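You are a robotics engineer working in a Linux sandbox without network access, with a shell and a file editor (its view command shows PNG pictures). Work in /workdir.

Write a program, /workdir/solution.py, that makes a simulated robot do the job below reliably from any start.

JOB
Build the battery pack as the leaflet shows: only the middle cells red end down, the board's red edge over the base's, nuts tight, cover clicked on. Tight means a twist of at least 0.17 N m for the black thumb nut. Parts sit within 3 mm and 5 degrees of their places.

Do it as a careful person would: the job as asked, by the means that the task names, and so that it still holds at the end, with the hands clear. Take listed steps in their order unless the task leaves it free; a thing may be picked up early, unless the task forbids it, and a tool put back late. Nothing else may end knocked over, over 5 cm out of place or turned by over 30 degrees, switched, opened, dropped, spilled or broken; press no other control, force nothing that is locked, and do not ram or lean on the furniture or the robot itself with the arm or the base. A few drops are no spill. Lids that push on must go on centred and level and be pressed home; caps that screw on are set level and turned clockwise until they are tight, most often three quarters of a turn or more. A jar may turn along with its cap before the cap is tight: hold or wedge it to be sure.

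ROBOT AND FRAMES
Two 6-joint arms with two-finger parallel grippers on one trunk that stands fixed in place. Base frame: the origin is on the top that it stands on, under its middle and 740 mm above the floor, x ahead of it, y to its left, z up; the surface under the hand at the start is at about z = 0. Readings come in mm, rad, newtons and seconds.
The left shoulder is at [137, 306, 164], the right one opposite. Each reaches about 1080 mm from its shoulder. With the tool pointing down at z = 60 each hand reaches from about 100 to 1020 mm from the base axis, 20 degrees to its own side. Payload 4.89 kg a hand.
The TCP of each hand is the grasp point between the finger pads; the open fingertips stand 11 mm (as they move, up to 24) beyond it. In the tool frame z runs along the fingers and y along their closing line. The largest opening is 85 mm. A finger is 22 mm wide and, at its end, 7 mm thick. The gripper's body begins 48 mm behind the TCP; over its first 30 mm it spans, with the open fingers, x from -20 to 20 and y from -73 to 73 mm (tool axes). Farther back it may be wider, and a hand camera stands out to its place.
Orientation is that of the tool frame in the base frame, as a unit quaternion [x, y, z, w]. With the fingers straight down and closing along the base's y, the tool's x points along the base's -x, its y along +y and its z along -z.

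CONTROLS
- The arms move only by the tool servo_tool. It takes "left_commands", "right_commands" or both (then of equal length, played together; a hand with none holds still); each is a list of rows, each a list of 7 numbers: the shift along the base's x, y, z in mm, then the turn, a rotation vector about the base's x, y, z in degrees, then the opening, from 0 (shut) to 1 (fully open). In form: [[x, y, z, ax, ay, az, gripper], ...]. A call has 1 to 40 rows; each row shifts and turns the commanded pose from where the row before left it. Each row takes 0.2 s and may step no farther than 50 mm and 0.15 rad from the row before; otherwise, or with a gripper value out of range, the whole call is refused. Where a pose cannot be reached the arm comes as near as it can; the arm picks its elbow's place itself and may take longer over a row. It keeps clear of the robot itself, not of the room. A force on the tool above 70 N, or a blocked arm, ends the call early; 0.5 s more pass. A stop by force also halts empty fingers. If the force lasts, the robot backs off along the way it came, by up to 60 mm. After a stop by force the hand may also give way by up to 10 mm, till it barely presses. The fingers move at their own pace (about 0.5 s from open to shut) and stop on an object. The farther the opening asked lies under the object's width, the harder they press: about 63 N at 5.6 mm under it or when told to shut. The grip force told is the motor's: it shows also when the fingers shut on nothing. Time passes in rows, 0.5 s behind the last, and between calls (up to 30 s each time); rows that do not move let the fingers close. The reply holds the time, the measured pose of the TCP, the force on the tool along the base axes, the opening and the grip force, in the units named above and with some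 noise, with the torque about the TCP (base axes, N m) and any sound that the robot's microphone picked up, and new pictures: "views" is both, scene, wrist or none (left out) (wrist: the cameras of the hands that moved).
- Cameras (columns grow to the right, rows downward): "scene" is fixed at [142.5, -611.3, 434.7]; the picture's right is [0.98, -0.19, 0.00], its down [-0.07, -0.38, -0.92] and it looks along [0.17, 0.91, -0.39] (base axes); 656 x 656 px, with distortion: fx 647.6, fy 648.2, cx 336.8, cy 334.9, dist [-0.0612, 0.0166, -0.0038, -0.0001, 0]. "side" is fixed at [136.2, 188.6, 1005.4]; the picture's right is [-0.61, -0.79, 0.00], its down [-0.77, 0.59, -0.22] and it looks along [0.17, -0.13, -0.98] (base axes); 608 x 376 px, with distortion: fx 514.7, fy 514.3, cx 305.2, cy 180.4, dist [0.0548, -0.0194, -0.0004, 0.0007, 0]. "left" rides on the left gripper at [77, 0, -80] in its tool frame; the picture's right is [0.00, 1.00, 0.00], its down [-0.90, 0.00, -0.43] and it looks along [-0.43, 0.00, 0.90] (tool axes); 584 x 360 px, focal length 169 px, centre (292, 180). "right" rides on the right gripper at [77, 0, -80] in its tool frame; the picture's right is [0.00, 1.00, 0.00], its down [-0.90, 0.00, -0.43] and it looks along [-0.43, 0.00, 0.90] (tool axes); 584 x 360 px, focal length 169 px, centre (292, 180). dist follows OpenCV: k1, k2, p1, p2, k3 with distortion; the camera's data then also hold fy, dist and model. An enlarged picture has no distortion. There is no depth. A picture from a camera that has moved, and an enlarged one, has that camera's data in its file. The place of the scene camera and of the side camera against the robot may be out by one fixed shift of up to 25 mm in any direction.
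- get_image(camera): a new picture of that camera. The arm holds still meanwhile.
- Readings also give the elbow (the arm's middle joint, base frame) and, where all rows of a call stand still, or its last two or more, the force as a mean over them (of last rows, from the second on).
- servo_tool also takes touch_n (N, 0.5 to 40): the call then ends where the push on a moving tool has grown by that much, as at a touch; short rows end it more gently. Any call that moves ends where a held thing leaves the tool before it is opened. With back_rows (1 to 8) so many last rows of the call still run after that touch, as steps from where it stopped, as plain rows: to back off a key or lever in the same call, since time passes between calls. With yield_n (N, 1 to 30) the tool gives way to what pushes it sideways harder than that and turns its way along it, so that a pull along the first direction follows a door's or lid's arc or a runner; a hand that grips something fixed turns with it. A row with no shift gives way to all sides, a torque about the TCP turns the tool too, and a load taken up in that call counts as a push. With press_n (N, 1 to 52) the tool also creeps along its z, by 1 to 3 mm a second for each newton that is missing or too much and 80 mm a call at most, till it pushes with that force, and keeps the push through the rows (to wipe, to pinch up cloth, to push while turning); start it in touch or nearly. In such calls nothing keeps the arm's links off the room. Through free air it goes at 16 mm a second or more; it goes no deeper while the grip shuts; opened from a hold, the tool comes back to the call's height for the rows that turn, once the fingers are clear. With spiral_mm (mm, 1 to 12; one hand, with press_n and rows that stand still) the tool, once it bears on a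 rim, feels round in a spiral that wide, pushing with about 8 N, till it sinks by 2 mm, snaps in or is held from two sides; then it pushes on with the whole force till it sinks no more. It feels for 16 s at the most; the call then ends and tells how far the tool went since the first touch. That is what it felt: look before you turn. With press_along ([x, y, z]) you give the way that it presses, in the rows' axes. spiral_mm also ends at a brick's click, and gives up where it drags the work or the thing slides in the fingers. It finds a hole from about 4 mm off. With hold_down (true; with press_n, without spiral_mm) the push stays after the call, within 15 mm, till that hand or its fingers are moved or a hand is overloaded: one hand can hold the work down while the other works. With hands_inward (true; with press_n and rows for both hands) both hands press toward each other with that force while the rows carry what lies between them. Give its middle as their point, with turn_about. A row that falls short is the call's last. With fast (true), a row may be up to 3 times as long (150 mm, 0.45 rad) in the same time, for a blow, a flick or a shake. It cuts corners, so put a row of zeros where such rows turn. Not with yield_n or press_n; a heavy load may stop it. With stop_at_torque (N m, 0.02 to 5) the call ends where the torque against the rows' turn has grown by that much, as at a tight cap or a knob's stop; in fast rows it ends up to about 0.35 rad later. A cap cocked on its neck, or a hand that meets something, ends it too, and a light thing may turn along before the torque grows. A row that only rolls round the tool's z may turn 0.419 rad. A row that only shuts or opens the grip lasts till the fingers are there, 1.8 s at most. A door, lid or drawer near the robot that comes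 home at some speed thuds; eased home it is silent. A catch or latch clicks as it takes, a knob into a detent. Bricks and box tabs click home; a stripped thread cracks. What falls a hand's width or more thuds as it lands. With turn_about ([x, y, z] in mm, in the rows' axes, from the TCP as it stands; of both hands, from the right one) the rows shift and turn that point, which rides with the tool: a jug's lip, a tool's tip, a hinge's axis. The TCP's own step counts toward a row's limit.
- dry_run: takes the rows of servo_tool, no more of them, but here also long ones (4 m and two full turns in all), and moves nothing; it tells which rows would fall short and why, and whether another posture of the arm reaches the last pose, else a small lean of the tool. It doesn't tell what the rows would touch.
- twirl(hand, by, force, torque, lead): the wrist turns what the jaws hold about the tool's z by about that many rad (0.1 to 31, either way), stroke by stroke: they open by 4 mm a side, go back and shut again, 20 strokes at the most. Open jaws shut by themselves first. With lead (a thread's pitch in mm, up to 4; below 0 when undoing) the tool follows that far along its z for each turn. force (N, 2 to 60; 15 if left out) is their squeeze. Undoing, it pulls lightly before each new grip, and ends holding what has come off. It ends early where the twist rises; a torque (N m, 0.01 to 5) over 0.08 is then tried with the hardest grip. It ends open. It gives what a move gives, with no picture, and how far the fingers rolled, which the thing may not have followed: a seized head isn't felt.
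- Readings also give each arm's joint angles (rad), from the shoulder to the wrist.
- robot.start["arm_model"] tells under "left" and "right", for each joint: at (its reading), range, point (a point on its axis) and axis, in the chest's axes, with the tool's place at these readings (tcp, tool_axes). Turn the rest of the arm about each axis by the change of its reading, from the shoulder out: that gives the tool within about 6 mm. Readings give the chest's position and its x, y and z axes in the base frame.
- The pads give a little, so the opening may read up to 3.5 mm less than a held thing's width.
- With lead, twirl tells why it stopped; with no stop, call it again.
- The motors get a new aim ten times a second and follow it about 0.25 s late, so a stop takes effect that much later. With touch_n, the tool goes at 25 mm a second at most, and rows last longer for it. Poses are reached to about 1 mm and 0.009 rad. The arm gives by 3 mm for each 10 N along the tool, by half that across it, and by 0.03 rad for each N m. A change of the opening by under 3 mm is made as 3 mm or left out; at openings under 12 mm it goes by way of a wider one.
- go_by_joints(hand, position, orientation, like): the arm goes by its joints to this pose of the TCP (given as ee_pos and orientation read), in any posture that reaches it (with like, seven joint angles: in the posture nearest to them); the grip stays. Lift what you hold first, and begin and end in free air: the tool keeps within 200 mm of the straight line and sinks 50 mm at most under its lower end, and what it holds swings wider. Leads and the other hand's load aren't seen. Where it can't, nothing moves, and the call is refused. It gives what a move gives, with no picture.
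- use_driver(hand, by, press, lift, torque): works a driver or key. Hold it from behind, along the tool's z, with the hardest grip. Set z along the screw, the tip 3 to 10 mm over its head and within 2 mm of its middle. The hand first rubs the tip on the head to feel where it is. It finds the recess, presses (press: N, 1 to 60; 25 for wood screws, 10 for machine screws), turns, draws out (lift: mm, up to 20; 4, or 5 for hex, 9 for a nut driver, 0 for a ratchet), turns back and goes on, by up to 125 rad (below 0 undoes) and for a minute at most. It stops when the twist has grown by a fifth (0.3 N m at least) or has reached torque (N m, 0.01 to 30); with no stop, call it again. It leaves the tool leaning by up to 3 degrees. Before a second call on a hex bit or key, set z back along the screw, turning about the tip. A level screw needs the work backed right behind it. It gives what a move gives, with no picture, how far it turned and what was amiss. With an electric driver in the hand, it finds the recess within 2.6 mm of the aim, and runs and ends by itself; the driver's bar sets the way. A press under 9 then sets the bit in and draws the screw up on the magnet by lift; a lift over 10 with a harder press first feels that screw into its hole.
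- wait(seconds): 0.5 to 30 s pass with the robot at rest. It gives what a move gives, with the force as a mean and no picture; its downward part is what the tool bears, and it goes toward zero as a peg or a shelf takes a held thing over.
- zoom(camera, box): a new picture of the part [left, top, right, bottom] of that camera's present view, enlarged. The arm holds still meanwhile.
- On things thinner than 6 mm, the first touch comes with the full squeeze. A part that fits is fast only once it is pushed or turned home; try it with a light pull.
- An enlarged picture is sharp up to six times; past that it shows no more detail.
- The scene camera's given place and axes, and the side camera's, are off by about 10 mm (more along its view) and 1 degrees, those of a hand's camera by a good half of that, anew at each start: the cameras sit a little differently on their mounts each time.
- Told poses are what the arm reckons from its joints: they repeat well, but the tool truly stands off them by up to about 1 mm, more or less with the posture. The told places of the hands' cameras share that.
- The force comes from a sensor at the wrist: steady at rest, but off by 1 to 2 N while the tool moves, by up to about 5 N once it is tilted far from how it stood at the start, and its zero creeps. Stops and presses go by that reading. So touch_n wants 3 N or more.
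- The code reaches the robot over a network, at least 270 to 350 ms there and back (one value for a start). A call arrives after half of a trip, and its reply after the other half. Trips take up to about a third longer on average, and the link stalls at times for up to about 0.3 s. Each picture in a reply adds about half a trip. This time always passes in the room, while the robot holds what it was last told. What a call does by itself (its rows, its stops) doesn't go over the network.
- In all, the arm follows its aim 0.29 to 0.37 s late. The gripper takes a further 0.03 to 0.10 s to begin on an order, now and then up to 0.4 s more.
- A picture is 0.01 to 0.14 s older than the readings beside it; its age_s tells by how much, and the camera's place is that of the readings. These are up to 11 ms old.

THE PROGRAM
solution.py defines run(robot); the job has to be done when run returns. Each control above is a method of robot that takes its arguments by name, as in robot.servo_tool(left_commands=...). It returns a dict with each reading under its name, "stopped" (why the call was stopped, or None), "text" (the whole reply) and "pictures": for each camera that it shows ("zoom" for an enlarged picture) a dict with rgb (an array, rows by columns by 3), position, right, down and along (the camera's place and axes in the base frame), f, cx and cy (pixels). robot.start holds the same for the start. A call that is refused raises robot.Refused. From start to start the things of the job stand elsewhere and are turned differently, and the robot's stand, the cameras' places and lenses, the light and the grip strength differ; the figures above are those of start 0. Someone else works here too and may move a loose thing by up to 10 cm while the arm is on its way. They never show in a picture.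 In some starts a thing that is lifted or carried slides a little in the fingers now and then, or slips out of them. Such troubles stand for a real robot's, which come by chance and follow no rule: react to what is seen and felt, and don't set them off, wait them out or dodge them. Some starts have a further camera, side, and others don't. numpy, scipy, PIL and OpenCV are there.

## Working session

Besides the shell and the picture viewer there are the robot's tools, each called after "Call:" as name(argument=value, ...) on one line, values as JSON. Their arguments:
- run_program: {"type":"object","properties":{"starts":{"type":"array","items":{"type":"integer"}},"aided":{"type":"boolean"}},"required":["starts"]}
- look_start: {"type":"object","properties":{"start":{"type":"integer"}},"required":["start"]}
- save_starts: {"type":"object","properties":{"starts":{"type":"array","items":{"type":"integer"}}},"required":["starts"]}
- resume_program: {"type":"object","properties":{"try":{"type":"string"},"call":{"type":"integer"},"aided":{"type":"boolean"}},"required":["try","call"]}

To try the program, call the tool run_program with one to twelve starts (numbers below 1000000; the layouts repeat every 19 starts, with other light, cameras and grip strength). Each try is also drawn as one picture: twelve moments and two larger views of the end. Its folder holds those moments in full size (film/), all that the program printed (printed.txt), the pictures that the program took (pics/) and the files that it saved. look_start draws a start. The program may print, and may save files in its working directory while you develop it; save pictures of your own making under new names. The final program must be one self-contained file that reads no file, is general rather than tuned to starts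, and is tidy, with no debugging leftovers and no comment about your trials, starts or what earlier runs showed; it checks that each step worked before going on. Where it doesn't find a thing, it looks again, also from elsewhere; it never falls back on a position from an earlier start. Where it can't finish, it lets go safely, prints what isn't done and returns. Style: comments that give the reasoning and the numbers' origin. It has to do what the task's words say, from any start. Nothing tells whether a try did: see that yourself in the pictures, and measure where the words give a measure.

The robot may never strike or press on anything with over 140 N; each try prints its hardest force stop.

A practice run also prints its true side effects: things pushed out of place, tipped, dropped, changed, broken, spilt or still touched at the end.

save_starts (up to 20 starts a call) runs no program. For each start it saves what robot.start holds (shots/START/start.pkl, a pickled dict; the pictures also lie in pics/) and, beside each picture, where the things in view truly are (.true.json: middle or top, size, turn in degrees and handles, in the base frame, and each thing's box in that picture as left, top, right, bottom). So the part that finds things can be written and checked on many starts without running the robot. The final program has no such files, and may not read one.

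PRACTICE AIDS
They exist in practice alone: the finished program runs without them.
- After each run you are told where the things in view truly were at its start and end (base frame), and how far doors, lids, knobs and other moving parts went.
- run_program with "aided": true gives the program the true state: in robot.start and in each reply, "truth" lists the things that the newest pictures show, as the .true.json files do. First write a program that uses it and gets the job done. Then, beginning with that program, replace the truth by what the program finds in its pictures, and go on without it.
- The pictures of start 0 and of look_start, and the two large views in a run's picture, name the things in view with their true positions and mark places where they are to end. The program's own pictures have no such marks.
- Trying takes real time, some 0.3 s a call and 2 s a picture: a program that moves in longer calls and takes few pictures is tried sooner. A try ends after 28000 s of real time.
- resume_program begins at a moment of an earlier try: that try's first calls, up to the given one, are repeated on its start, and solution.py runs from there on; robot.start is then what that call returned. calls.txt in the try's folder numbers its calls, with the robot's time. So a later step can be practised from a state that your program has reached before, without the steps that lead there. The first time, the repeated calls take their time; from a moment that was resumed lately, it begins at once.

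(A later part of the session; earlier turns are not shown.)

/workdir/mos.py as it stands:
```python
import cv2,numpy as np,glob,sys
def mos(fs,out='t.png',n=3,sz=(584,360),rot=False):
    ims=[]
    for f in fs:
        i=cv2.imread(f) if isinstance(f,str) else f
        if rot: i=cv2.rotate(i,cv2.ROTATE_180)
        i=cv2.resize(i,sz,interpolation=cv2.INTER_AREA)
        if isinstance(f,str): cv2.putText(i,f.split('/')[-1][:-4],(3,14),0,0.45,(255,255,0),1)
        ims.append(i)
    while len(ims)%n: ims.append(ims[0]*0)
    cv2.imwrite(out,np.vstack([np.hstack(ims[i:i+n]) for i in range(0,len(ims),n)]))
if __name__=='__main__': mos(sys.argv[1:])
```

Call:
run_program(starts=[224,225,226,227,228,229,230,231])

```text
start 224: the program ran to its end; ended at 2036 s after 1180 calls; force stops 0; side effects: none; picture: runs/061_start224/film.png
truly, at the start (base frame, mm): battery pack base middle [182.0, 118.0, 44.0], turned -145.0 degrees; cell holder middle [177.0, 284.0, 9.0], turned -29.0 degrees; cell holder middle [328.0, 166.0, 9.0], turned -113.0 degrees; teal cell middle [280.0, -97.0, 38.0], turned 102.0 degrees; teal cell middle [271.0, -56.0, 38.0], turned 172.0 degrees; teal cell middle [111.0, -61.0, 32.0], turned -149.0 degrees; teal cell middle [316.0, -46.0, 38.0], turned -48.0 degrees; teal cell middle [334.0, -128.0, 38.0], turned 22.0 degrees; teal cell middle [325.0, -87.0, 38.0], turned 92.0 degrees; blue spacer middle [406.0, 132.0, 15.0], turned 113.0 degrees; blue spacer middle [215.0, -182.0, 15.0], turned -100.0 degrees; green contact board middle [430.0, -153.0, 20.0], turned 75.0 degrees; black thumb nut middle [450.0, 153.0, 8.0], turned -126.0 degrees; black thumb nut middle [426.0, 69.0, 8.0], turned 71.0 degrees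; yellow blade fuse middle [162.0, -28.0, 3.0], turned -19.0 degrees; purple balance module middle [327.0, -199.0, 7.0], turned 101.0 degrees
truly, at the end (base frame, mm): battery pack base middle [180.0, 119.0, 44.0], turned -146.0 degrees; cell holder middle [179.0, 118.0, 23.0], turned 34.0 degrees; cell holder middle [179.0, 119.0, 70.0], turned -146.0 degrees; teal cell middle [209.0, 117.0, 46.0], turned 128.0 degrees; teal cell middle [169.0, 133.0, 46.0], turned 135.0 degrees; teal cell middle [189.0, 146.0, 46.0], turned -68.0 degrees; teal cell middle [189.0, 104.0, 46.0], turned 14.0 degrees; teal cell middle [149.0, 119.0, 46.0], turned 114.0 degrees; blue spacer middle [218.0, 145.0, 46.0], turned 109.0 degrees; blue spacer middle [141.0, 92.0, 46.0], turned -104.0 degrees; green contact board middle [179.0, 119.0, 86.0], turned -146.0 degrees; black thumb nut middle [141.0, 92.0, 89.0], turned 177.0 degrees; black thumb nut middle [218.0, 145.0, 89.0], turned 31.0 degrees; purple balance module middle [192.0, 128.0, 96.0], turned 34.0 degrees; orange pack cover middle [180.0, 119.0, 73.0], turned -146.0 degrees; cell block middle [303.0, -92.0, 12.0], turned -78.0 degrees
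Trouble: the right arm did not get through: stopped in row 6 (right hand): the held thing left the tool; the commanded pose is now the measured one.
Trouble: the board has slipped out.
Trouble: the right arm did not get through: stopped in row 5 (right hand): the held thing left the tool; the commanded pose is now the measured one.
Trouble: the board has slipped out.
The pack is built.

start 225: the program ran to its end; ended at 1907 s after 1064 calls; force stops 0; side effects: none; picture: runs/061_start225/film.png
truly, at the start (base frame, mm): battery pack base middle [267.0, 67.0, 44.0], turned -92.0 degrees; cell holder middle [257.0, 257.0, 9.0], turned 126.0 degrees; cell holder middle [363.0, 245.0, 9.0], turned -90.0 degrees; teal cell middle [294.0, -112.0, 38.0], turned 73.0 degrees; teal cell middle [306.0, -72.0, 38.0], turned 143.0 degrees; teal cell middle [192.0, -102.0, 32.0], turned -65.0 degrees; teal cell middle [350.0, -86.0, 38.0], turned -77.0 degrees; teal cell middle [326.0, -166.0, 38.0], turned -7.0 degrees; teal cell middle [338.0, -126.0, 38.0], turned 63.0 degrees; blue spacer middle [161.0, 22.0, 15.0], turned 108.0 degrees; blue spacer middle [382.0, 62.0, 15.0], turned 17.0 degrees; green contact board middle [479.0, -140.0, 7.0], turned 78.0 degrees; black thumb nut middle [422.0, 128.0, 8.0], turned 41.0 degrees; black thumb nut middle [490.0, 128.0, 8.0], turned -46.0 degrees; yellow blade fuse middle [470.0, 68.0, 3.0], turned 124.0 degrees; purple balance module middle [160.0, 102.0, 7.0], turned 101.0 degrees
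truly, at the end (base frame, mm): battery pack base middle [268.0, 70.0, 44.0], turned -92.0 degrees; cell holder middle [268.0, 70.0, 23.0], turned 88.0 degrees; cell holder middle [268.0, 70.0, 70.0], turned -92.0 degrees; teal cell middle [252.0, 95.0, 46.0], turned 77.0 degrees; teal cell middle [251.0, 71.0, 46.0], turned 122.0 degrees; teal cell middle [287.0, 93.0, 46.0], turned -35.0 degrees; teal cell middle [285.0, 45.0, 46.0], turned -58.0 degrees; teal cell middle [286.0, 69.0, 46.0], turned -13.0 degrees; teal cell middle [250.0, 47.0, 46.0], turned 76.0 degrees; blue spacer middle [266.0, 23.0, 46.0], turned 110.0 degrees; blue spacer middle [270.0, 117.0, 46.0], turned 19.0 degrees; green contact board middle [268.0, 70.0, 86.0], turned -93.0 degrees; black thumb nut middle [270.0, 117.0, 89.0], turned -40.0 degrees; black thumb nut middle [266.0, 23.0, 89.0], turned -93.0 degrees; yellow blade fuse middle [267.0, 54.0, 95.0], turned 87.0 degrees; purple balance module middle [269.0, 86.0, 96.0], turned 87.0 degrees
The pack is built.

start 226: the program ran to its end; ended at 1899 s after 1095 calls; force stops 0; side effects: none; picture: runs/061_start226/film.png
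truly, at the start (base frame, mm): battery pack base middle [232.0, 46.0, 44.0], turned 33.0 degrees; cell holder middle [186.0, 283.0, 9.0], turned 99.0 degrees; cell holder middle [345.0, 257.0, 9.0], turned -84.0 degrees; teal cell middle [299.0, -139.0, 38.0], turned 97.0 degrees; teal cell middle [294.0, -98.0, 38.0], turned 167.0 degrees; teal cell middle [78.0, -87.0, 32.0], turned 39.0 degrees; teal cell middle [339.0, -92.0, 38.0], turned -53.0 degrees; teal cell middle [350.0, -175.0, 38.0], turned 17.0 degrees; teal cell middle [345.0, -134.0, 38.0], turned 87.0 degrees; blue spacer middle [241.0, -97.0, 15.0], turned -175.0 degrees; blue spacer middle [477.0, 64.0, 15.0], turned -26.0 degrees; green contact board middle [466.0, -130.0, 14.0], turned 73.0 degrees; black thumb nut middle [367.0, 76.0, 8.0], turned 102.0 degrees; black thumb nut middle [434.0, 87.0, 8.0], turned 72.0 degrees; yellow blade fuse middle [255.0, 183.0, 3.0], turned 106.0 degrees; purple balance module middle [185.0, -174.0, 7.0], turned 88.0 degrees
truly, at the end (base frame, mm): battery pack base middle [273.0, 56.0, 44.0], turned 29.0 degrees; cell holder middle [273.0, 56.0, 70.0], turned 29.0 degrees; cell holder middle [273.0, 56.0, 23.0], turned -150.0 degrees; teal cell middle [285.0, 83.0, 46.0], turned 122.0 degrees; teal cell middle [282.0, 41.0, 46.0], turned 139.0 degrees; teal cell middle [302.0, 53.0, 46.0], turned -73.0 degrees; teal cell middle [264.0, 71.0, 46.0], turned -12.0 degrees; teal cell middle [243.0, 60.0, 46.0], turned 110.0 degrees; blue spacer middle [232.0, 33.0, 46.0], turned -56.0 degrees; green contact board middle [273.0, 56.0, 86.0], turned 29.0 degrees; black thumb nut middle [314.0, 79.0, 89.0], turned 29.0 degrees; black thumb nut middle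 [232.0, 33.0, 89.0], turned 23.0 degrees; yellow blade fuse middle [287.0, 63.0, 95.0], turned -151.0 degrees; orange pack cover middle [273.0, 56.0, 73.0], turned -151.0 degrees; fuse block middle [398.0, 13.0, 7.0], turned -90.0 degrees; cell block middle [322.0, -136.0, 12.0], turned -83.0 degrees
The pack is built.

start 227: the program ran to its end; ended at 1758 s after 991 calls; force stops 0; side effects: none; picture: runs/061_start227/film.png
truly, at the start (base frame, mm): battery pack base middle [285.0, 58.0, 44.0], turned -80.0 degrees; cell holder middle [338.0, 217.0, 9.0], turned -33.0 degrees; cell holder middle [151.0, 56.0, 9.0], turned -56.0 degrees; teal cell middle [275.0, -122.0, 38.0], turned 99.0 degrees; teal cell middle [269.0, -81.0, 38.0], turned 169.0 degrees; teal cell middle [134.0, -78.0, 32.0], turned 64.0 degrees; teal cell middle [314.0, -73.0, 38.0], turned -51.0 degrees; teal cell middle [327.0, -156.0, 38.0], turned 19.0 degrees; teal cell middle [321.0, -115.0, 38.0], turned 89.0 degrees; blue spacer middle [182.0, 170.0, 15.0], turned -18.0 degrees; blue spacer middle [442.0, -220.0, 15.0], turned 170.0 degrees; green contact board middle [439.0, -69.0, 19.0], turned -20.0 degrees; black thumb nut middle [456.0, 126.0, 8.0], turned 77.0 degrees; black thumb nut middle [497.0, 41.0, 8.0], turned -49.0 degrees; yellow blade fuse middle [56.0, -99.0, 3.0], turned -15.0 degrees; purple balance module middle [400.0, -183.0, 7.0], turned -148.0 degrees
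truly, at the end (base frame, mm): battery pack base middle [294.0, 55.0, 44.0], turned -67.0 degrees; cell holder middle [295.0, 54.0, 70.0], turned -67.0 degrees; cell holder middle [295.0, 55.0, 23.0], turned -67.0 degrees; teal cell middle [301.0, 84.0, 46.0], turned 125.0 degrees; teal cell middle [311.0, 61.0, 46.0], turned 174.0 degrees; teal cell middle [269.0, 70.0, 46.0], turned 77.0 degrees; teal cell middle [320.0, 39.0, 46.0], turned -39.0 degrees; teal cell middle [279.0, 48.0, 46.0], turned 5.0 degrees; teal cell middle [288.0, 26.0, 46.0], turned 102.0 degrees; blue spacer middle [276.0, 97.0, 46.0], turned 7.0 degrees; blue spacer middle [312.0, 11.0, 46.0], turned -131.0 degrees; green contact board middle [295.0, 54.0, 86.0], turned -67.0 degrees; black thumb nut middle [313.0, 11.0, 89.0], turned -2.0 degrees; black thumb nut middle [276.0, 98.0, 89.0], turned -75.0 degrees; yellow blade fuse middle [301.0, 39.0, 95.0], turned -67.0 degrees; purple balance module middle [289.0, 69.0, 96.0], turned 113.0 degrees
The pack is built.

start 228: the program ran to its end; ended at 2039 s after 1181 calls; force stops 0; side effects: none; picture: runs/061_start228/film.png
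truly, at the start (base frame, mm): battery pack base middle [252.0, 118.0, 44.0], turned -84.0 degrees; cell holder middle [342.0, 246.0, 9.0], turned -176.0 degrees; cell holder middle [341.0, 380.0, 9.0], turned 83.0 degrees; teal cell middle [178.0, -38.0, 38.0], turned 82.0 degrees; teal cell middle [184.0, 3.0, 38.0], turned 152.0 degrees; teal cell middle [177.0, -157.0, 32.0], turned -12.0 degrees; teal cell middle [266.0, 12.0, 32.0], turned -156.0 degrees; teal cell middle [217.0, -86.0, 38.0], turned 2.0 degrees; teal cell middle [223.0, -45.0, 38.0], turned 72.0 degrees; blue spacer middle [238.0, 287.0, 15.0], turned 85.0 degrees; blue spacer middle [306.0, -117.0, 15.0], turned 15.0 degrees; green contact board middle [452.0, -39.0, 16.0], turned 176.0 degrees; black thumb nut middle [418.0, 160.0, 8.0], turned 79.0 degrees; black thumb nut middle [478.0, 221.0, 8.0], turned -55.0 degrees; yellow blade fuse middle [346.0, -25.0, 3.0], turned -99.0 degrees; purple balance module middle [145.0, 109.0, 7.0], turned 10.0 degrees
truly, at the end (base frame, mm): battery pack base middle [254.0, 118.0, 44.0], turned -86.0 degrees; cell holder middle [253.0, 118.0, 70.0], turned 94.0 degrees; cell holder middle [253.0, 118.0, 23.0], turned 94.0 degrees; teal cell middle [269.0, 143.0, 46.0], turned 95.0 degrees; teal cell middle [271.0, 119.0, 46.0], turned 156.0 degrees; teal cell middle [272.0, 95.0, 46.0], turned -5.0 degrees; teal cell middle [235.0, 141.0, 46.0], turned -165.0 degrees; teal cell middle [236.0, 117.0, 46.0], turned -21.0 degrees; teal cell middle [237.0, 93.0, 46.0], turned 79.0 degrees; blue spacer middle [257.0, 70.0, 46.0], turned 27.0 degrees; green contact board middle [253.0, 118.0, 86.0], turned -86.0 degrees; black thumb nut middle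 [250.0, 165.0, 89.0], turned 6.0 degrees; black thumb nut middle [257.0, 71.0, 89.0], turned -131.0 degrees; yellow blade fuse middle [254.0, 102.0, 95.0], turned -86.0 degrees; orange pack cover middle [254.0, 118.0, 73.0], turned -86.0 degrees; fuse block middle [398.0, 63.0, 7.0], turned -90.0 degrees
Trouble: the spacer is not where it was.
The pack is built.

start 229: the program ran to its end; ended at 1787 s after 1094 calls; force stops 0; side effects: none; picture: runs/061_start229/film.png
truly, at the start (base frame, mm): battery pack base middle [219.0, 76.0, 44.0], turned 6.0 degrees; cell holder middle [170.0, 257.0, 9.0], turned -45.0 degrees; cell holder middle [318.0, 299.0, 9.0], turned 110.0 degrees; teal cell middle [277.0, -103.0, 38.0], turned 95.0 degrees; teal cell middle [274.0, -61.0, 38.0], turned 165.0 degrees; teal cell middle [197.0, -175.0, 32.0], turned -78.0 degrees; teal cell middle [319.0, -57.0, 38.0], turned -55.0 degrees; teal cell middle [326.0, -141.0, 38.0], turned 15.0 degrees; teal cell middle [323.0, -99.0, 38.0], turned 85.0 degrees; blue spacer middle [325.0, 103.0, 15.0], turned 171.0 degrees; blue spacer middle [183.0, -129.0, 15.0], turned -26.0 degrees; green contact board middle [430.0, -98.0, 16.0], turned 147.0 degrees; black thumb nut middle [347.0, 161.0, 8.0], turned 119.0 degrees; black thumb nut middle [406.0, 97.0, 8.0], turned 79.0 degrees; yellow blade fuse middle [478.0, 69.0, 3.0], turned -32.0 degrees; purple balance module middle [457.0, 132.0, 7.0], turned -67.0 degrees
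truly, at the end (base frame, mm): battery pack base middle [239.0, 111.0, 44.0], turned 3.0 degrees; cell holder middle [240.0, 111.0, 23.0], turned 2.0 degrees; cell holder middle [239.0, 111.0, 70.0], turned -178.0 degrees; teal cell middle [263.0, 130.0, 46.0], turned 102.0 degrees; teal cell middle [239.0, 129.0, 46.0], turned 154.0 degrees; teal cell middle [216.0, 93.0, 46.0], turned -80.0 degrees; teal cell middle [264.0, 95.0, 46.0], turned -51.0 degrees; teal cell middle [240.0, 94.0, 46.0], turned -9.0 degrees; teal cell middle [215.0, 128.0, 46.0], turned 22.0 degrees; blue spacer middle [192.0, 109.0, 46.0], turned 162.0 degrees; blue spacer middle [286.0, 113.0, 46.0], turned -35.0 degrees; green contact board middle [240.0, 111.0, 86.0], turned 2.0 degrees; black thumb nut middle [286.0, 113.0, 89.0], turned 56.0 degrees; black thumb nut middle [192.0, 109.0, 89.0], turned 11.0 degrees; yellow blade fuse middle [256.0, 112.0, 95.0], turned 2.0 degrees; purple balance module middle [224.0, 111.0, 96.0], turned -178.0 degrees
Trouble: the holder is not where it was.
The pack is built.

start 230: the program ran to its end; ended at 1581 s after 953 calls; force stops 0; side effects: none; picture: runs/061_start230/film.png
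truly, at the start (base frame, mm): battery pack base middle [149.0, 152.0, 44.0], turned 85.0 degrees; cell holder middle [193.0, 298.0, 9.0], turned 179.0 degrees; cell holder middle [321.0, 293.0, 9.0], turned -102.0 degrees; teal cell middle [280.0, -116.0, 38.0], turned 89.0 degrees; teal cell middle [280.0, -74.0, 38.0], turned 159.0 degrees; teal cell middle [91.0, -113.0, 32.0], turned 41.0 degrees; teal cell middle [326.0, -75.0, 38.0], turned -61.0 degrees; teal cell middle [325.0, -159.0, 38.0], turned 9.0 degrees; teal cell middle [326.0, -117.0, 38.0], turned 79.0 degrees; blue spacer middle [280.0, 102.0, 15.0], turned 3.0 degrees; blue spacer middle [191.0, 30.0, 15.0], turned 12.0 degrees; green contact board middle [433.0, -106.0, 21.0], turned -92.0 degrees; black thumb nut middle [320.0, 170.0, 8.0], turned -49.0 degrees; black thumb nut middle [318.0, 80.0, 8.0], turned -168.0 degrees; yellow blade fuse middle [174.0, -80.0, 3.0], turned -103.0 degrees; purple balance module middle [241.0, 85.0, 7.0], turned 94.0 degrees
truly, at the end (base frame, mm): battery pack base middle [151.0, 155.0, 44.0], turned 85.0 degrees; cell holder middle [151.0, 155.0, 70.0], turned -95.0 degrees; cell holder middle [151.0, 154.0, 23.0], turned -95.0 degrees; teal cell middle [136.0, 180.0, 46.0], turned 76.0 degrees; teal cell middle [168.0, 153.0, 46.0], turned 135.0 degrees; teal cell middle [171.0, 177.0, 46.0], turned 37.0 degrees; teal cell middle [166.0, 129.0, 46.0], turned -61.0 degrees; teal cell middle [134.0, 156.0, 46.0], turned 22.0 degrees; teal cell middle [132.0, 132.0, 46.0], turned 93.0 degrees; blue spacer middle [155.0, 201.0, 46.0], turned 18.0 degrees; green contact board middle [151.0, 155.0, 86.0], turned 85.0 degrees; black thumb nut middle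 [155.0, 201.0, 89.0], turned -130.0 degrees; black thumb nut middle [147.0, 108.0, 89.0], turned 121.0 degrees; purple balance module middle [150.0, 139.0, 96.0], turned -95.0 degrees; orange pack cover middle [151.0, 155.0, 73.0], turned -95.0 degrees; fuse block middle [398.0, 13.0, 7.0], turned -90.0 degrees
The pack is built.

start 231: the program ran to its end; ended at 1715 s after 1000 calls; force stops 0; side effects: none; picture: runs/061_start231/film.png
truly, at the start (base frame, mm): battery pack base middle [216.0, 13.0, 44.0], turned -179.0 degrees; cell holder middle [118.0, 262.0, 9.0], turned 157.0 degrees; cell holder middle [288.0, 156.0, 9.0], turned -94.0 degrees; teal cell middle [205.0, -138.0, 38.0], turned 102.0 degrees; teal cell middle [196.0, -97.0, 38.0], turned 172.0 degrees; teal cell middle [241.0, -87.0, 38.0], turned -48.0 degrees; teal cell middle [258.0, -170.0, 38.0], turned 22.0 degrees; teal cell middle [250.0, -129.0, 38.0], turned 92.0 degrees; blue spacer middle [182.0, 114.0, 15.0], turned -176.0 degrees; blue spacer middle [207.0, 187.0, 15.0], turned 154.0 degrees; green contact board middle [403.0, -172.0, 17.0], turned 0.0 degrees; black thumb nut middle [425.0, 104.0, 8.0], turned 100.0 degrees; black thumb nut middle [316.0, 62.0, 8.0], turned 164.0 degrees; yellow blade fuse middle [318.0, -238.0, 3.0], turned -115.0 degrees; purple balance module middle [108.0, -127.0, 7.0], turned -3.0 degrees; orange pack cover middle [412.0, 243.0, 66.0], turned -109.0 degrees
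truly, at the end (base frame, mm): battery pack base middle [216.0, 13.0, 44.0], turned -179.0 degrees; cell holder middle [205.0, -40.0, 18.0], turned -170.0 degrees; cell holder middle [288.0, 156.0, 9.0], turned -94.0 degrees; teal cell middle [205.0, -138.0, 38.0], turned 102.0 degrees; teal cell middle [196.0, -97.0, 38.0], turned 172.0 degrees; teal cell middle [19.0, -187.0, 32.0], turned -47.0 degrees; teal cell middle [151.0, 270.0, 32.0], turned -46.0 degrees; teal cell middle [258.0, -170.0, 38.0], turned 22.0 degrees; teal cell middle [230.0, 269.0, 32.0], turned 104.0 degrees; blue spacer middle [431.0, -270.0, 15.0], turned -167.0 degrees; blue spacer middle [207.0, 187.0, 15.0], turned 154.0 degrees; green contact board middle [403.0, -172.0, 17.0], turned 0.0 degrees; black thumb nut middle [425.0, 104.0, 8.0], turned 100.0 degrees; black thumb nut middle [316.0, 62.0, 8.0], turned 164.0 degrees; yellow blade fuse middle [318.0, -238.0, 3.0], turned -115.0 degrees; purple balance module middle [108.0, -127.0, 7.0], turned -3.0 degrees
Trouble: the holder has slipped out.
Trouble: the right arm did not get through: stopped in row 8 (right hand): the held thing left the tool; the commanded pose is now the measured one.
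Trouble: the holder is not on the pack.
Trouble: the holder is not free to be taken.
Trouble: the holder is not free to be taken.
Trouble: the holder is not free to be taken.
Trouble: the holder is not free to be taken.
Trouble: the holder is not free to be taken.
Trouble: the holder is not free to be taken.
Trouble: the holder is not free to be taken.
Trouble: the holder had to be drawn out of a corner.
Trouble: the holder is not free to be taken.
Trouble: the holder is not free to be taken.
Trouble: the holder is not free to be taken.
Trouble: the holder is not free to be taken.
Stopped: too many troubles in a row. Not done: holder, cell, cell, cell, cell, cell, cell, spacer, spacer, holder, board, nut, nut, fuse, module, cover.
```

```bash
cd /workdir; cat /tmp/mont.py; sed -n 60,200p dev.py; ls runs/061_start231; head -5 runs/061_start231/calls.txt; ls runs/061_start231/pics | wc -l
```

```text
import cv2,numpy as np,glob,os
r='runs/'+os.environ['R']; t0,t1=map(float,os.environ['T'].split(','))
fs=sorted(glob.glob(r+'/pics/*zoom.png'),key=lambda f:int(f.split('/')[-1].split('_')[0]))
zs=[l.split() for l in open(r+'/calls.txt') if l.strip().endswith('zoom')]
print(len(fs),len(zs))
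import json
ims=[]
for f,z in zip(fs,zs):
    if t0<=float(z[1])<=t1:
        a=cv2.resize(cv2.imread(f),(260,160),interpolation=cv2.INTER_AREA); cv2.putText(a,f"{f.split('/')[-1][:-9]} c{z[0]} {float(z[1]):.0f}s",(3,12),0,.42,(0,255,255),1); ims.append(a)
print(len(ims)); ims=ims[::int(os.environ.get('S',1))][:42]
while len(ims)%6: ims.append(ims[0]*0)
cv2.imwrite('/tmp/m.png',np.vstack([np.hstack(ims[i:i+6]) for i in range(0,len(ims),6)]))
    out=[]
    for p in best_views(pics,kind,apply(T,kind.blot))[0][:n]:
        im=draw(p,[(kind.shape,T)],k);c=p.project(apply(T,kind.middle))*k
        r=int(max(60,1.3*k*kind.radius*p.f/norm(T[:3,3]-p.camera[:3,3])))
        out.append(cv2.resize(cv2.getRectSubPix(im,(2*r,2*r),tuple(map(float,c))),(size,size),interpolation=cv2.INTER_AREA))
    return out+[np.zeros((size,size,3),np.uint8)]*(n-len(out))

def cloud_image(cl,known):
    im=np.zeros((700,1080,3),np.uint8)
    for p in known:
        for x,y,z in p.skin: im[int(np.clip(639-x,0,699)),int(np.clip(599-y,0,1079))]=140
    cl=cl[np.argsort(cl[:,2])];col=cv2.applyColorMap(np.uint8(np.clip(np.sqrt(cl[:,2]/200),0,1)*255)[:,None],cv2.COLORMAP_TURBO)[:,0]
    for (x,y,z),c in zip(cl,col): cv2.circle(im,(int(599-y),int(639-x)),2,tuple(map(int,c)),-1)
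    return im
def stored(n):
    return pickle.load(open(f'/tmp/cloud{n}.pkl','rb')),[Part(KINDS[k],T) for k,T in pickle.load(open(f'/tmp/known{n}.pkl','rb'))]

class KeptArm: pass
def kept(path):
    d=pickle.load(open(path,'rb'));a=KeptArm();a.camera_error=d['err'];a.cast=d.get('cast',0);a.width=d['width'];a.told_mount=inv(d['tool'])@d['told']
    T=d['told'];p=Picture(a,dict(rgb=d['rgb'],f=d['f'],cx=d['centre'][0]+.5,cy=d['centre'][1]+.5,right=T[:3,0],down=T[:3,1],along=T[:3,2],position=T[:3,3]))
    p.before,p.after,p.name=d['before'],d['after'],path.split('/')[-1][:-4];return p
def crop(p,point,r,items=(),size=500):
    c=p.project(point);rp=r*p.f/norm(point-p.camera[:3,3]);k=size/2/rp
    M=np.array([[k,0,size/2-k*c[0]],[0,k,size/2-k*c[1]]]);im=cv2.warpAffine(p.rgb[...,::-1].copy(),M,(size,size),flags=cv2.INTER_CUBIC)
    for shape,T in items:
        m=EdgeMatch(p,shape,T,0.5)
        for u,f,o in zip(p.project(apply(T,m.local)),m.found,m.offsets):
            cv2.circle(im,tuple(int(v) for v in (M@[*u,1])*8),12,(0,255,0) if f and abs(o)<1 else (255,0,255),-1,cv2.LINE_AA,3)
    return im

def ckpt(path):
    g=globals();d={'kind'+k.name:k for k in NEEDED};d.update({f'step{i}':s for i,s in enumerate(STEPS)})
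    d.update({k:v for k,v in g.items() if isinstance(v,type)});d['robot']=None
    class U(pickle.Unpickler):
        def persistent_load(s,k): return d[k]
    return U(open(path,'rb')).load()[1]
def bench_image(b,extra=()):
    im=cloud_image(b.bench.columns.data,b.bench.parts)
    for pts in extra:
        for x,y,z in pts: cv2.circle(im,(int(599-y),int(639-x)),1,(255,255,255) if z<60 else (255,0,255),-1)
    return im

def unpack(d):
    a=KeptArm();a.camera_error=d['err'];a.cast=d.get('cast',0);a.width=d['width'];a.told_mount=inv(d['tool'])@d['told'];T=d['told']
    return Picture(a,dict(rgb=d['rgb'],f=d['f'],cx=d['centre'][0]+.5,cy=d['centre'][1]+.5,right=T[:3,0],down=T[:3,1],along=T[:3,2],position=T[:3,3]))
class Drop:
        d=pickle.load(open(path,'rb'));s.name=path.split('_start')[1].replace('/drop','.')[:-4];s.kind=KINDS[d['kind']];s.truth=d['truth'];s.c=np.array(s.truth['centre']);s.seen=d['seen'];s.was=d['was']
        s.wide=[unpack(p) for p in d['wide']];s.close=[unpack(p) for p in d['close']];s.known=[Part(KINDS[k],T) for k,T in d['known']]
def drops(kinds=None,run='046'):
    for f in sorted(glob.glob(f'/workdir/runs/{run}_start*/drop*.pkl')):
        d=Drop(f)
        if not kinds or d.kind.name in kinds: yield d

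def run_pics(run):
    fs=sorted(glob.glob(f'/workdir/runs/{run}/pics/*zoom.json'),key=lambda f:int(f.split('/')[-1].split('_')[0]))
    return [f[:-5] for f in fs]
def replay(run):
    """arms (calibrated), and the surveys' pictures, from a run's pics folder"""
    import os
    if not os.path.exists('/tmp/start19.pkl'): pickle.dump(pickle.load(open(glob.glob('/workdir/runs/01[12]_start19/data.pkl')[0],'rb'))['start'],open('/tmp/start19.pkl','wb'))
    start=pickle.load(open('/tmp/start19.pkl','rb'));fs=run_pics(run);r=FakeRobot(start);r.zoom=lambda **k:dict(pictures=dict(zoom=file_pic(fs.pop(0))))
    arms=[Arm(r,'right'),Arm(r,'left')]
    for a in arms: a.pose=told_pose(file_pic(fs[0]))@inv(a.told_mount);calibrate(a)
    pics=[];f0=None
    for f in fs:
        d=file_pic(f);T=told_pose(d)@inv(arms[0].told_mount)
        if abs(T[2,3]-270)>4: break
        f0=f0 or d['f'];left=any(norm(T[:2,3]-np.array(p)-o)<8 for p in SURVEY['left'] for o in ((0,0),ELSEWHERE[0])) 
        pics.append(Picture(arms[int(left)],d));pics[-1].second=not any(norm(T[:2,3]-np.array(p))<8 for s in SURVEY.values() for p in s)
    for a in arms: a.cast=colour_cast([p for p in pics if p.arm is a])
    return arms,pics
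calls.txt
film
film.png
pics
printed.txt
solution.py
1 0.2 s zoom
2 0.9 s zoom
3 1.4 s zoom
4 2.1 s zoom
5 2.8 s zoom
464
```

View /workdir/runs/061_start231/film.png

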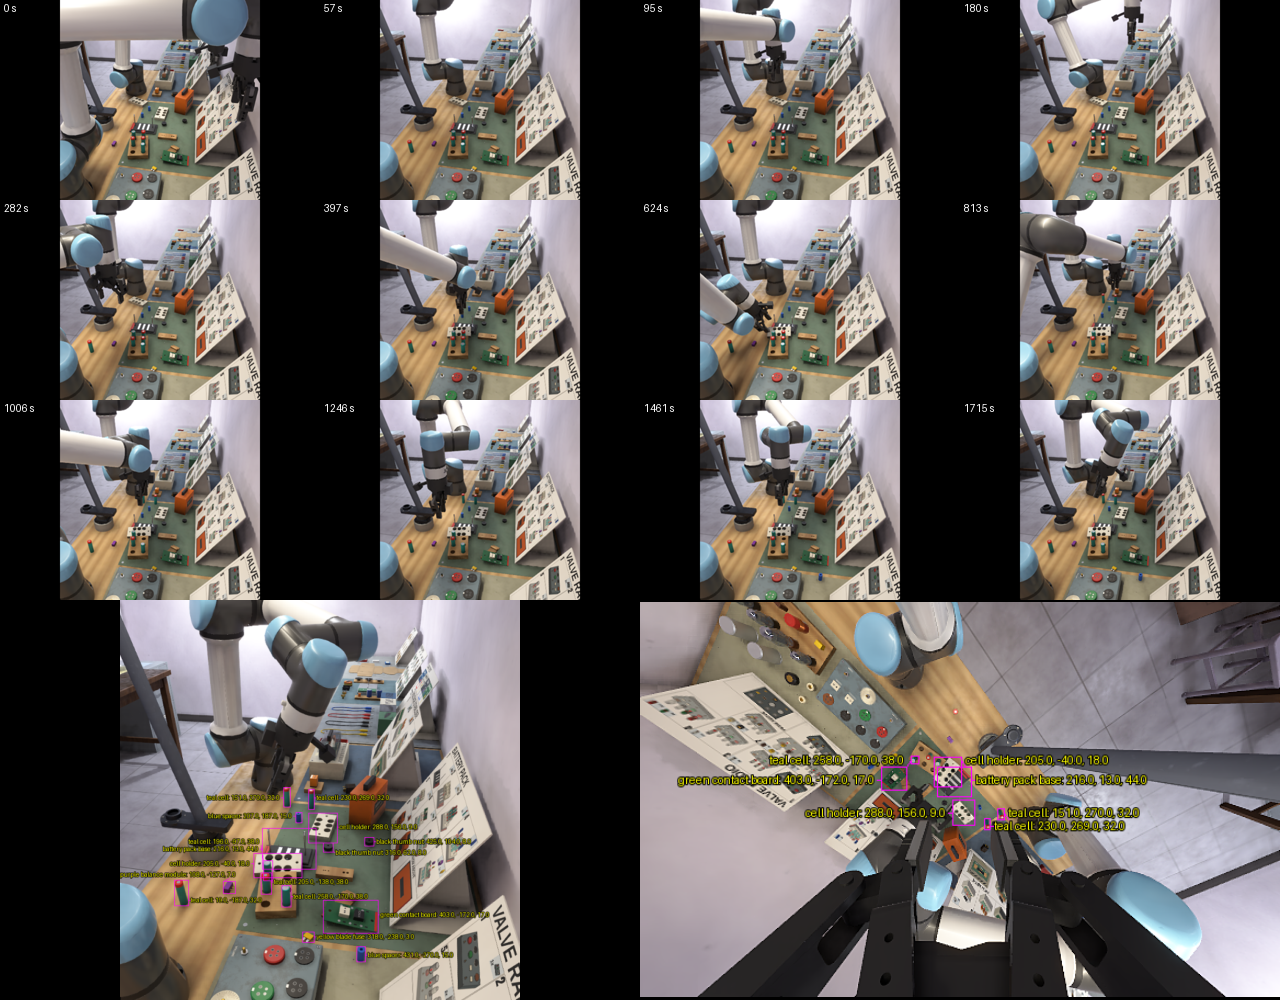

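```bash
cd /workdir && R=061_start231 T=275,480 python - < /tmp/mont.py; awk '$2>275 && $2<480' runs/061_start231/calls.txt | awk '{printf "%s:%s:%s ",$1,int($2),substr($4,1,4)}'
```

```text
228 228
21
189:275:serv 190:276:zoom 191:276:dry_ 192:278:serv 193:279:zoom 194:279:dry_ 195:282:serv 196:282:zoom 197:283:dry_ 198:289:serv 199:289:zoom 200:290:dry_ 201:292:serv 202:292:zoom 203:293:dry_ 204:295:serv 205:295:zoom 206:296:dry_ 207:299:serv 208:299:zoom 209:300:dry_ 210:309:serv 211:313:serv 212:313:zoom 213:314:dry_ 214:316:serv 215:317:zoom 216:317:dry_ 217:319:serv 218:320:zoom 219:320:dry_ 220:323:serv 221:323:zoom 222:338:dry_ 223:338:dry_ 224:339:dry_ 225:339:dry_ 226:340:dry_ 227:340:dry_ 228:341:dry_ 229:341:dry_ 230:342:dry_ 231:342:dry_ 232:343:dry_ 233:343:dry_ 234:344:dry_ 235:344:dry_ 236:344:dry_ 237:345:dry_ 238:345:dry_ 239:346:dry_ 240:346:dry_ 241:347:dry_ 242:347:dry_ 243:347:dry_ 244:348:dry_ 245:348:dry_ 246:349:dry_ 247:349:dry_ 248:349:dry_ 249:350:dry_ 250:350:dry_ 251:351:dry_ 252:351:dry_ 253:352:dry_ 254:352:dry_ 255:352:dry_ 256:353:dry_ 257:353:dry_ 258:354:dry_ 259:354:dry_ 260:355:serv 261:356:dry_ 262:357:dry_ 263:358:serv 264:359:dry_ 265:359:dry_ 266:368:serv 267:372:serv 268:372:zoom 269:374:serv 270:376:serv 271:376:zoom 272:379:serv 273:380:serv 274:382:serv 275:383:serv 276:386:serv 277:387:dry_ 278:391:serv 279:391:zoom 280:393:dry_ 281:395:serv 282:397:serv 283:401:serv 284:402:serv 285:404:serv 286:404:zoom 287:406:dry_ 288:409:serv 289:411:serv 290:412:serv 291:419:serv 292:421:serv 293:423:serv 294:425:serv 295:427:serv 296:429:serv 297:431:serv 298:433:serv 299:436:serv 300:438:serv 301:439:zoom 302:440:dry_ 303:448:serv 304:449:zoom 305:450:dry_ 306:455:serv 307:456:zoom 308:457:dry_ 309:464:serv 310:465:zoom 311:468:serv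 312:469:serv 313:470:dry_ 314:475:serv 315:476:zoom 316:476:dry_ 317:479:serv 318:479:zoom 
```

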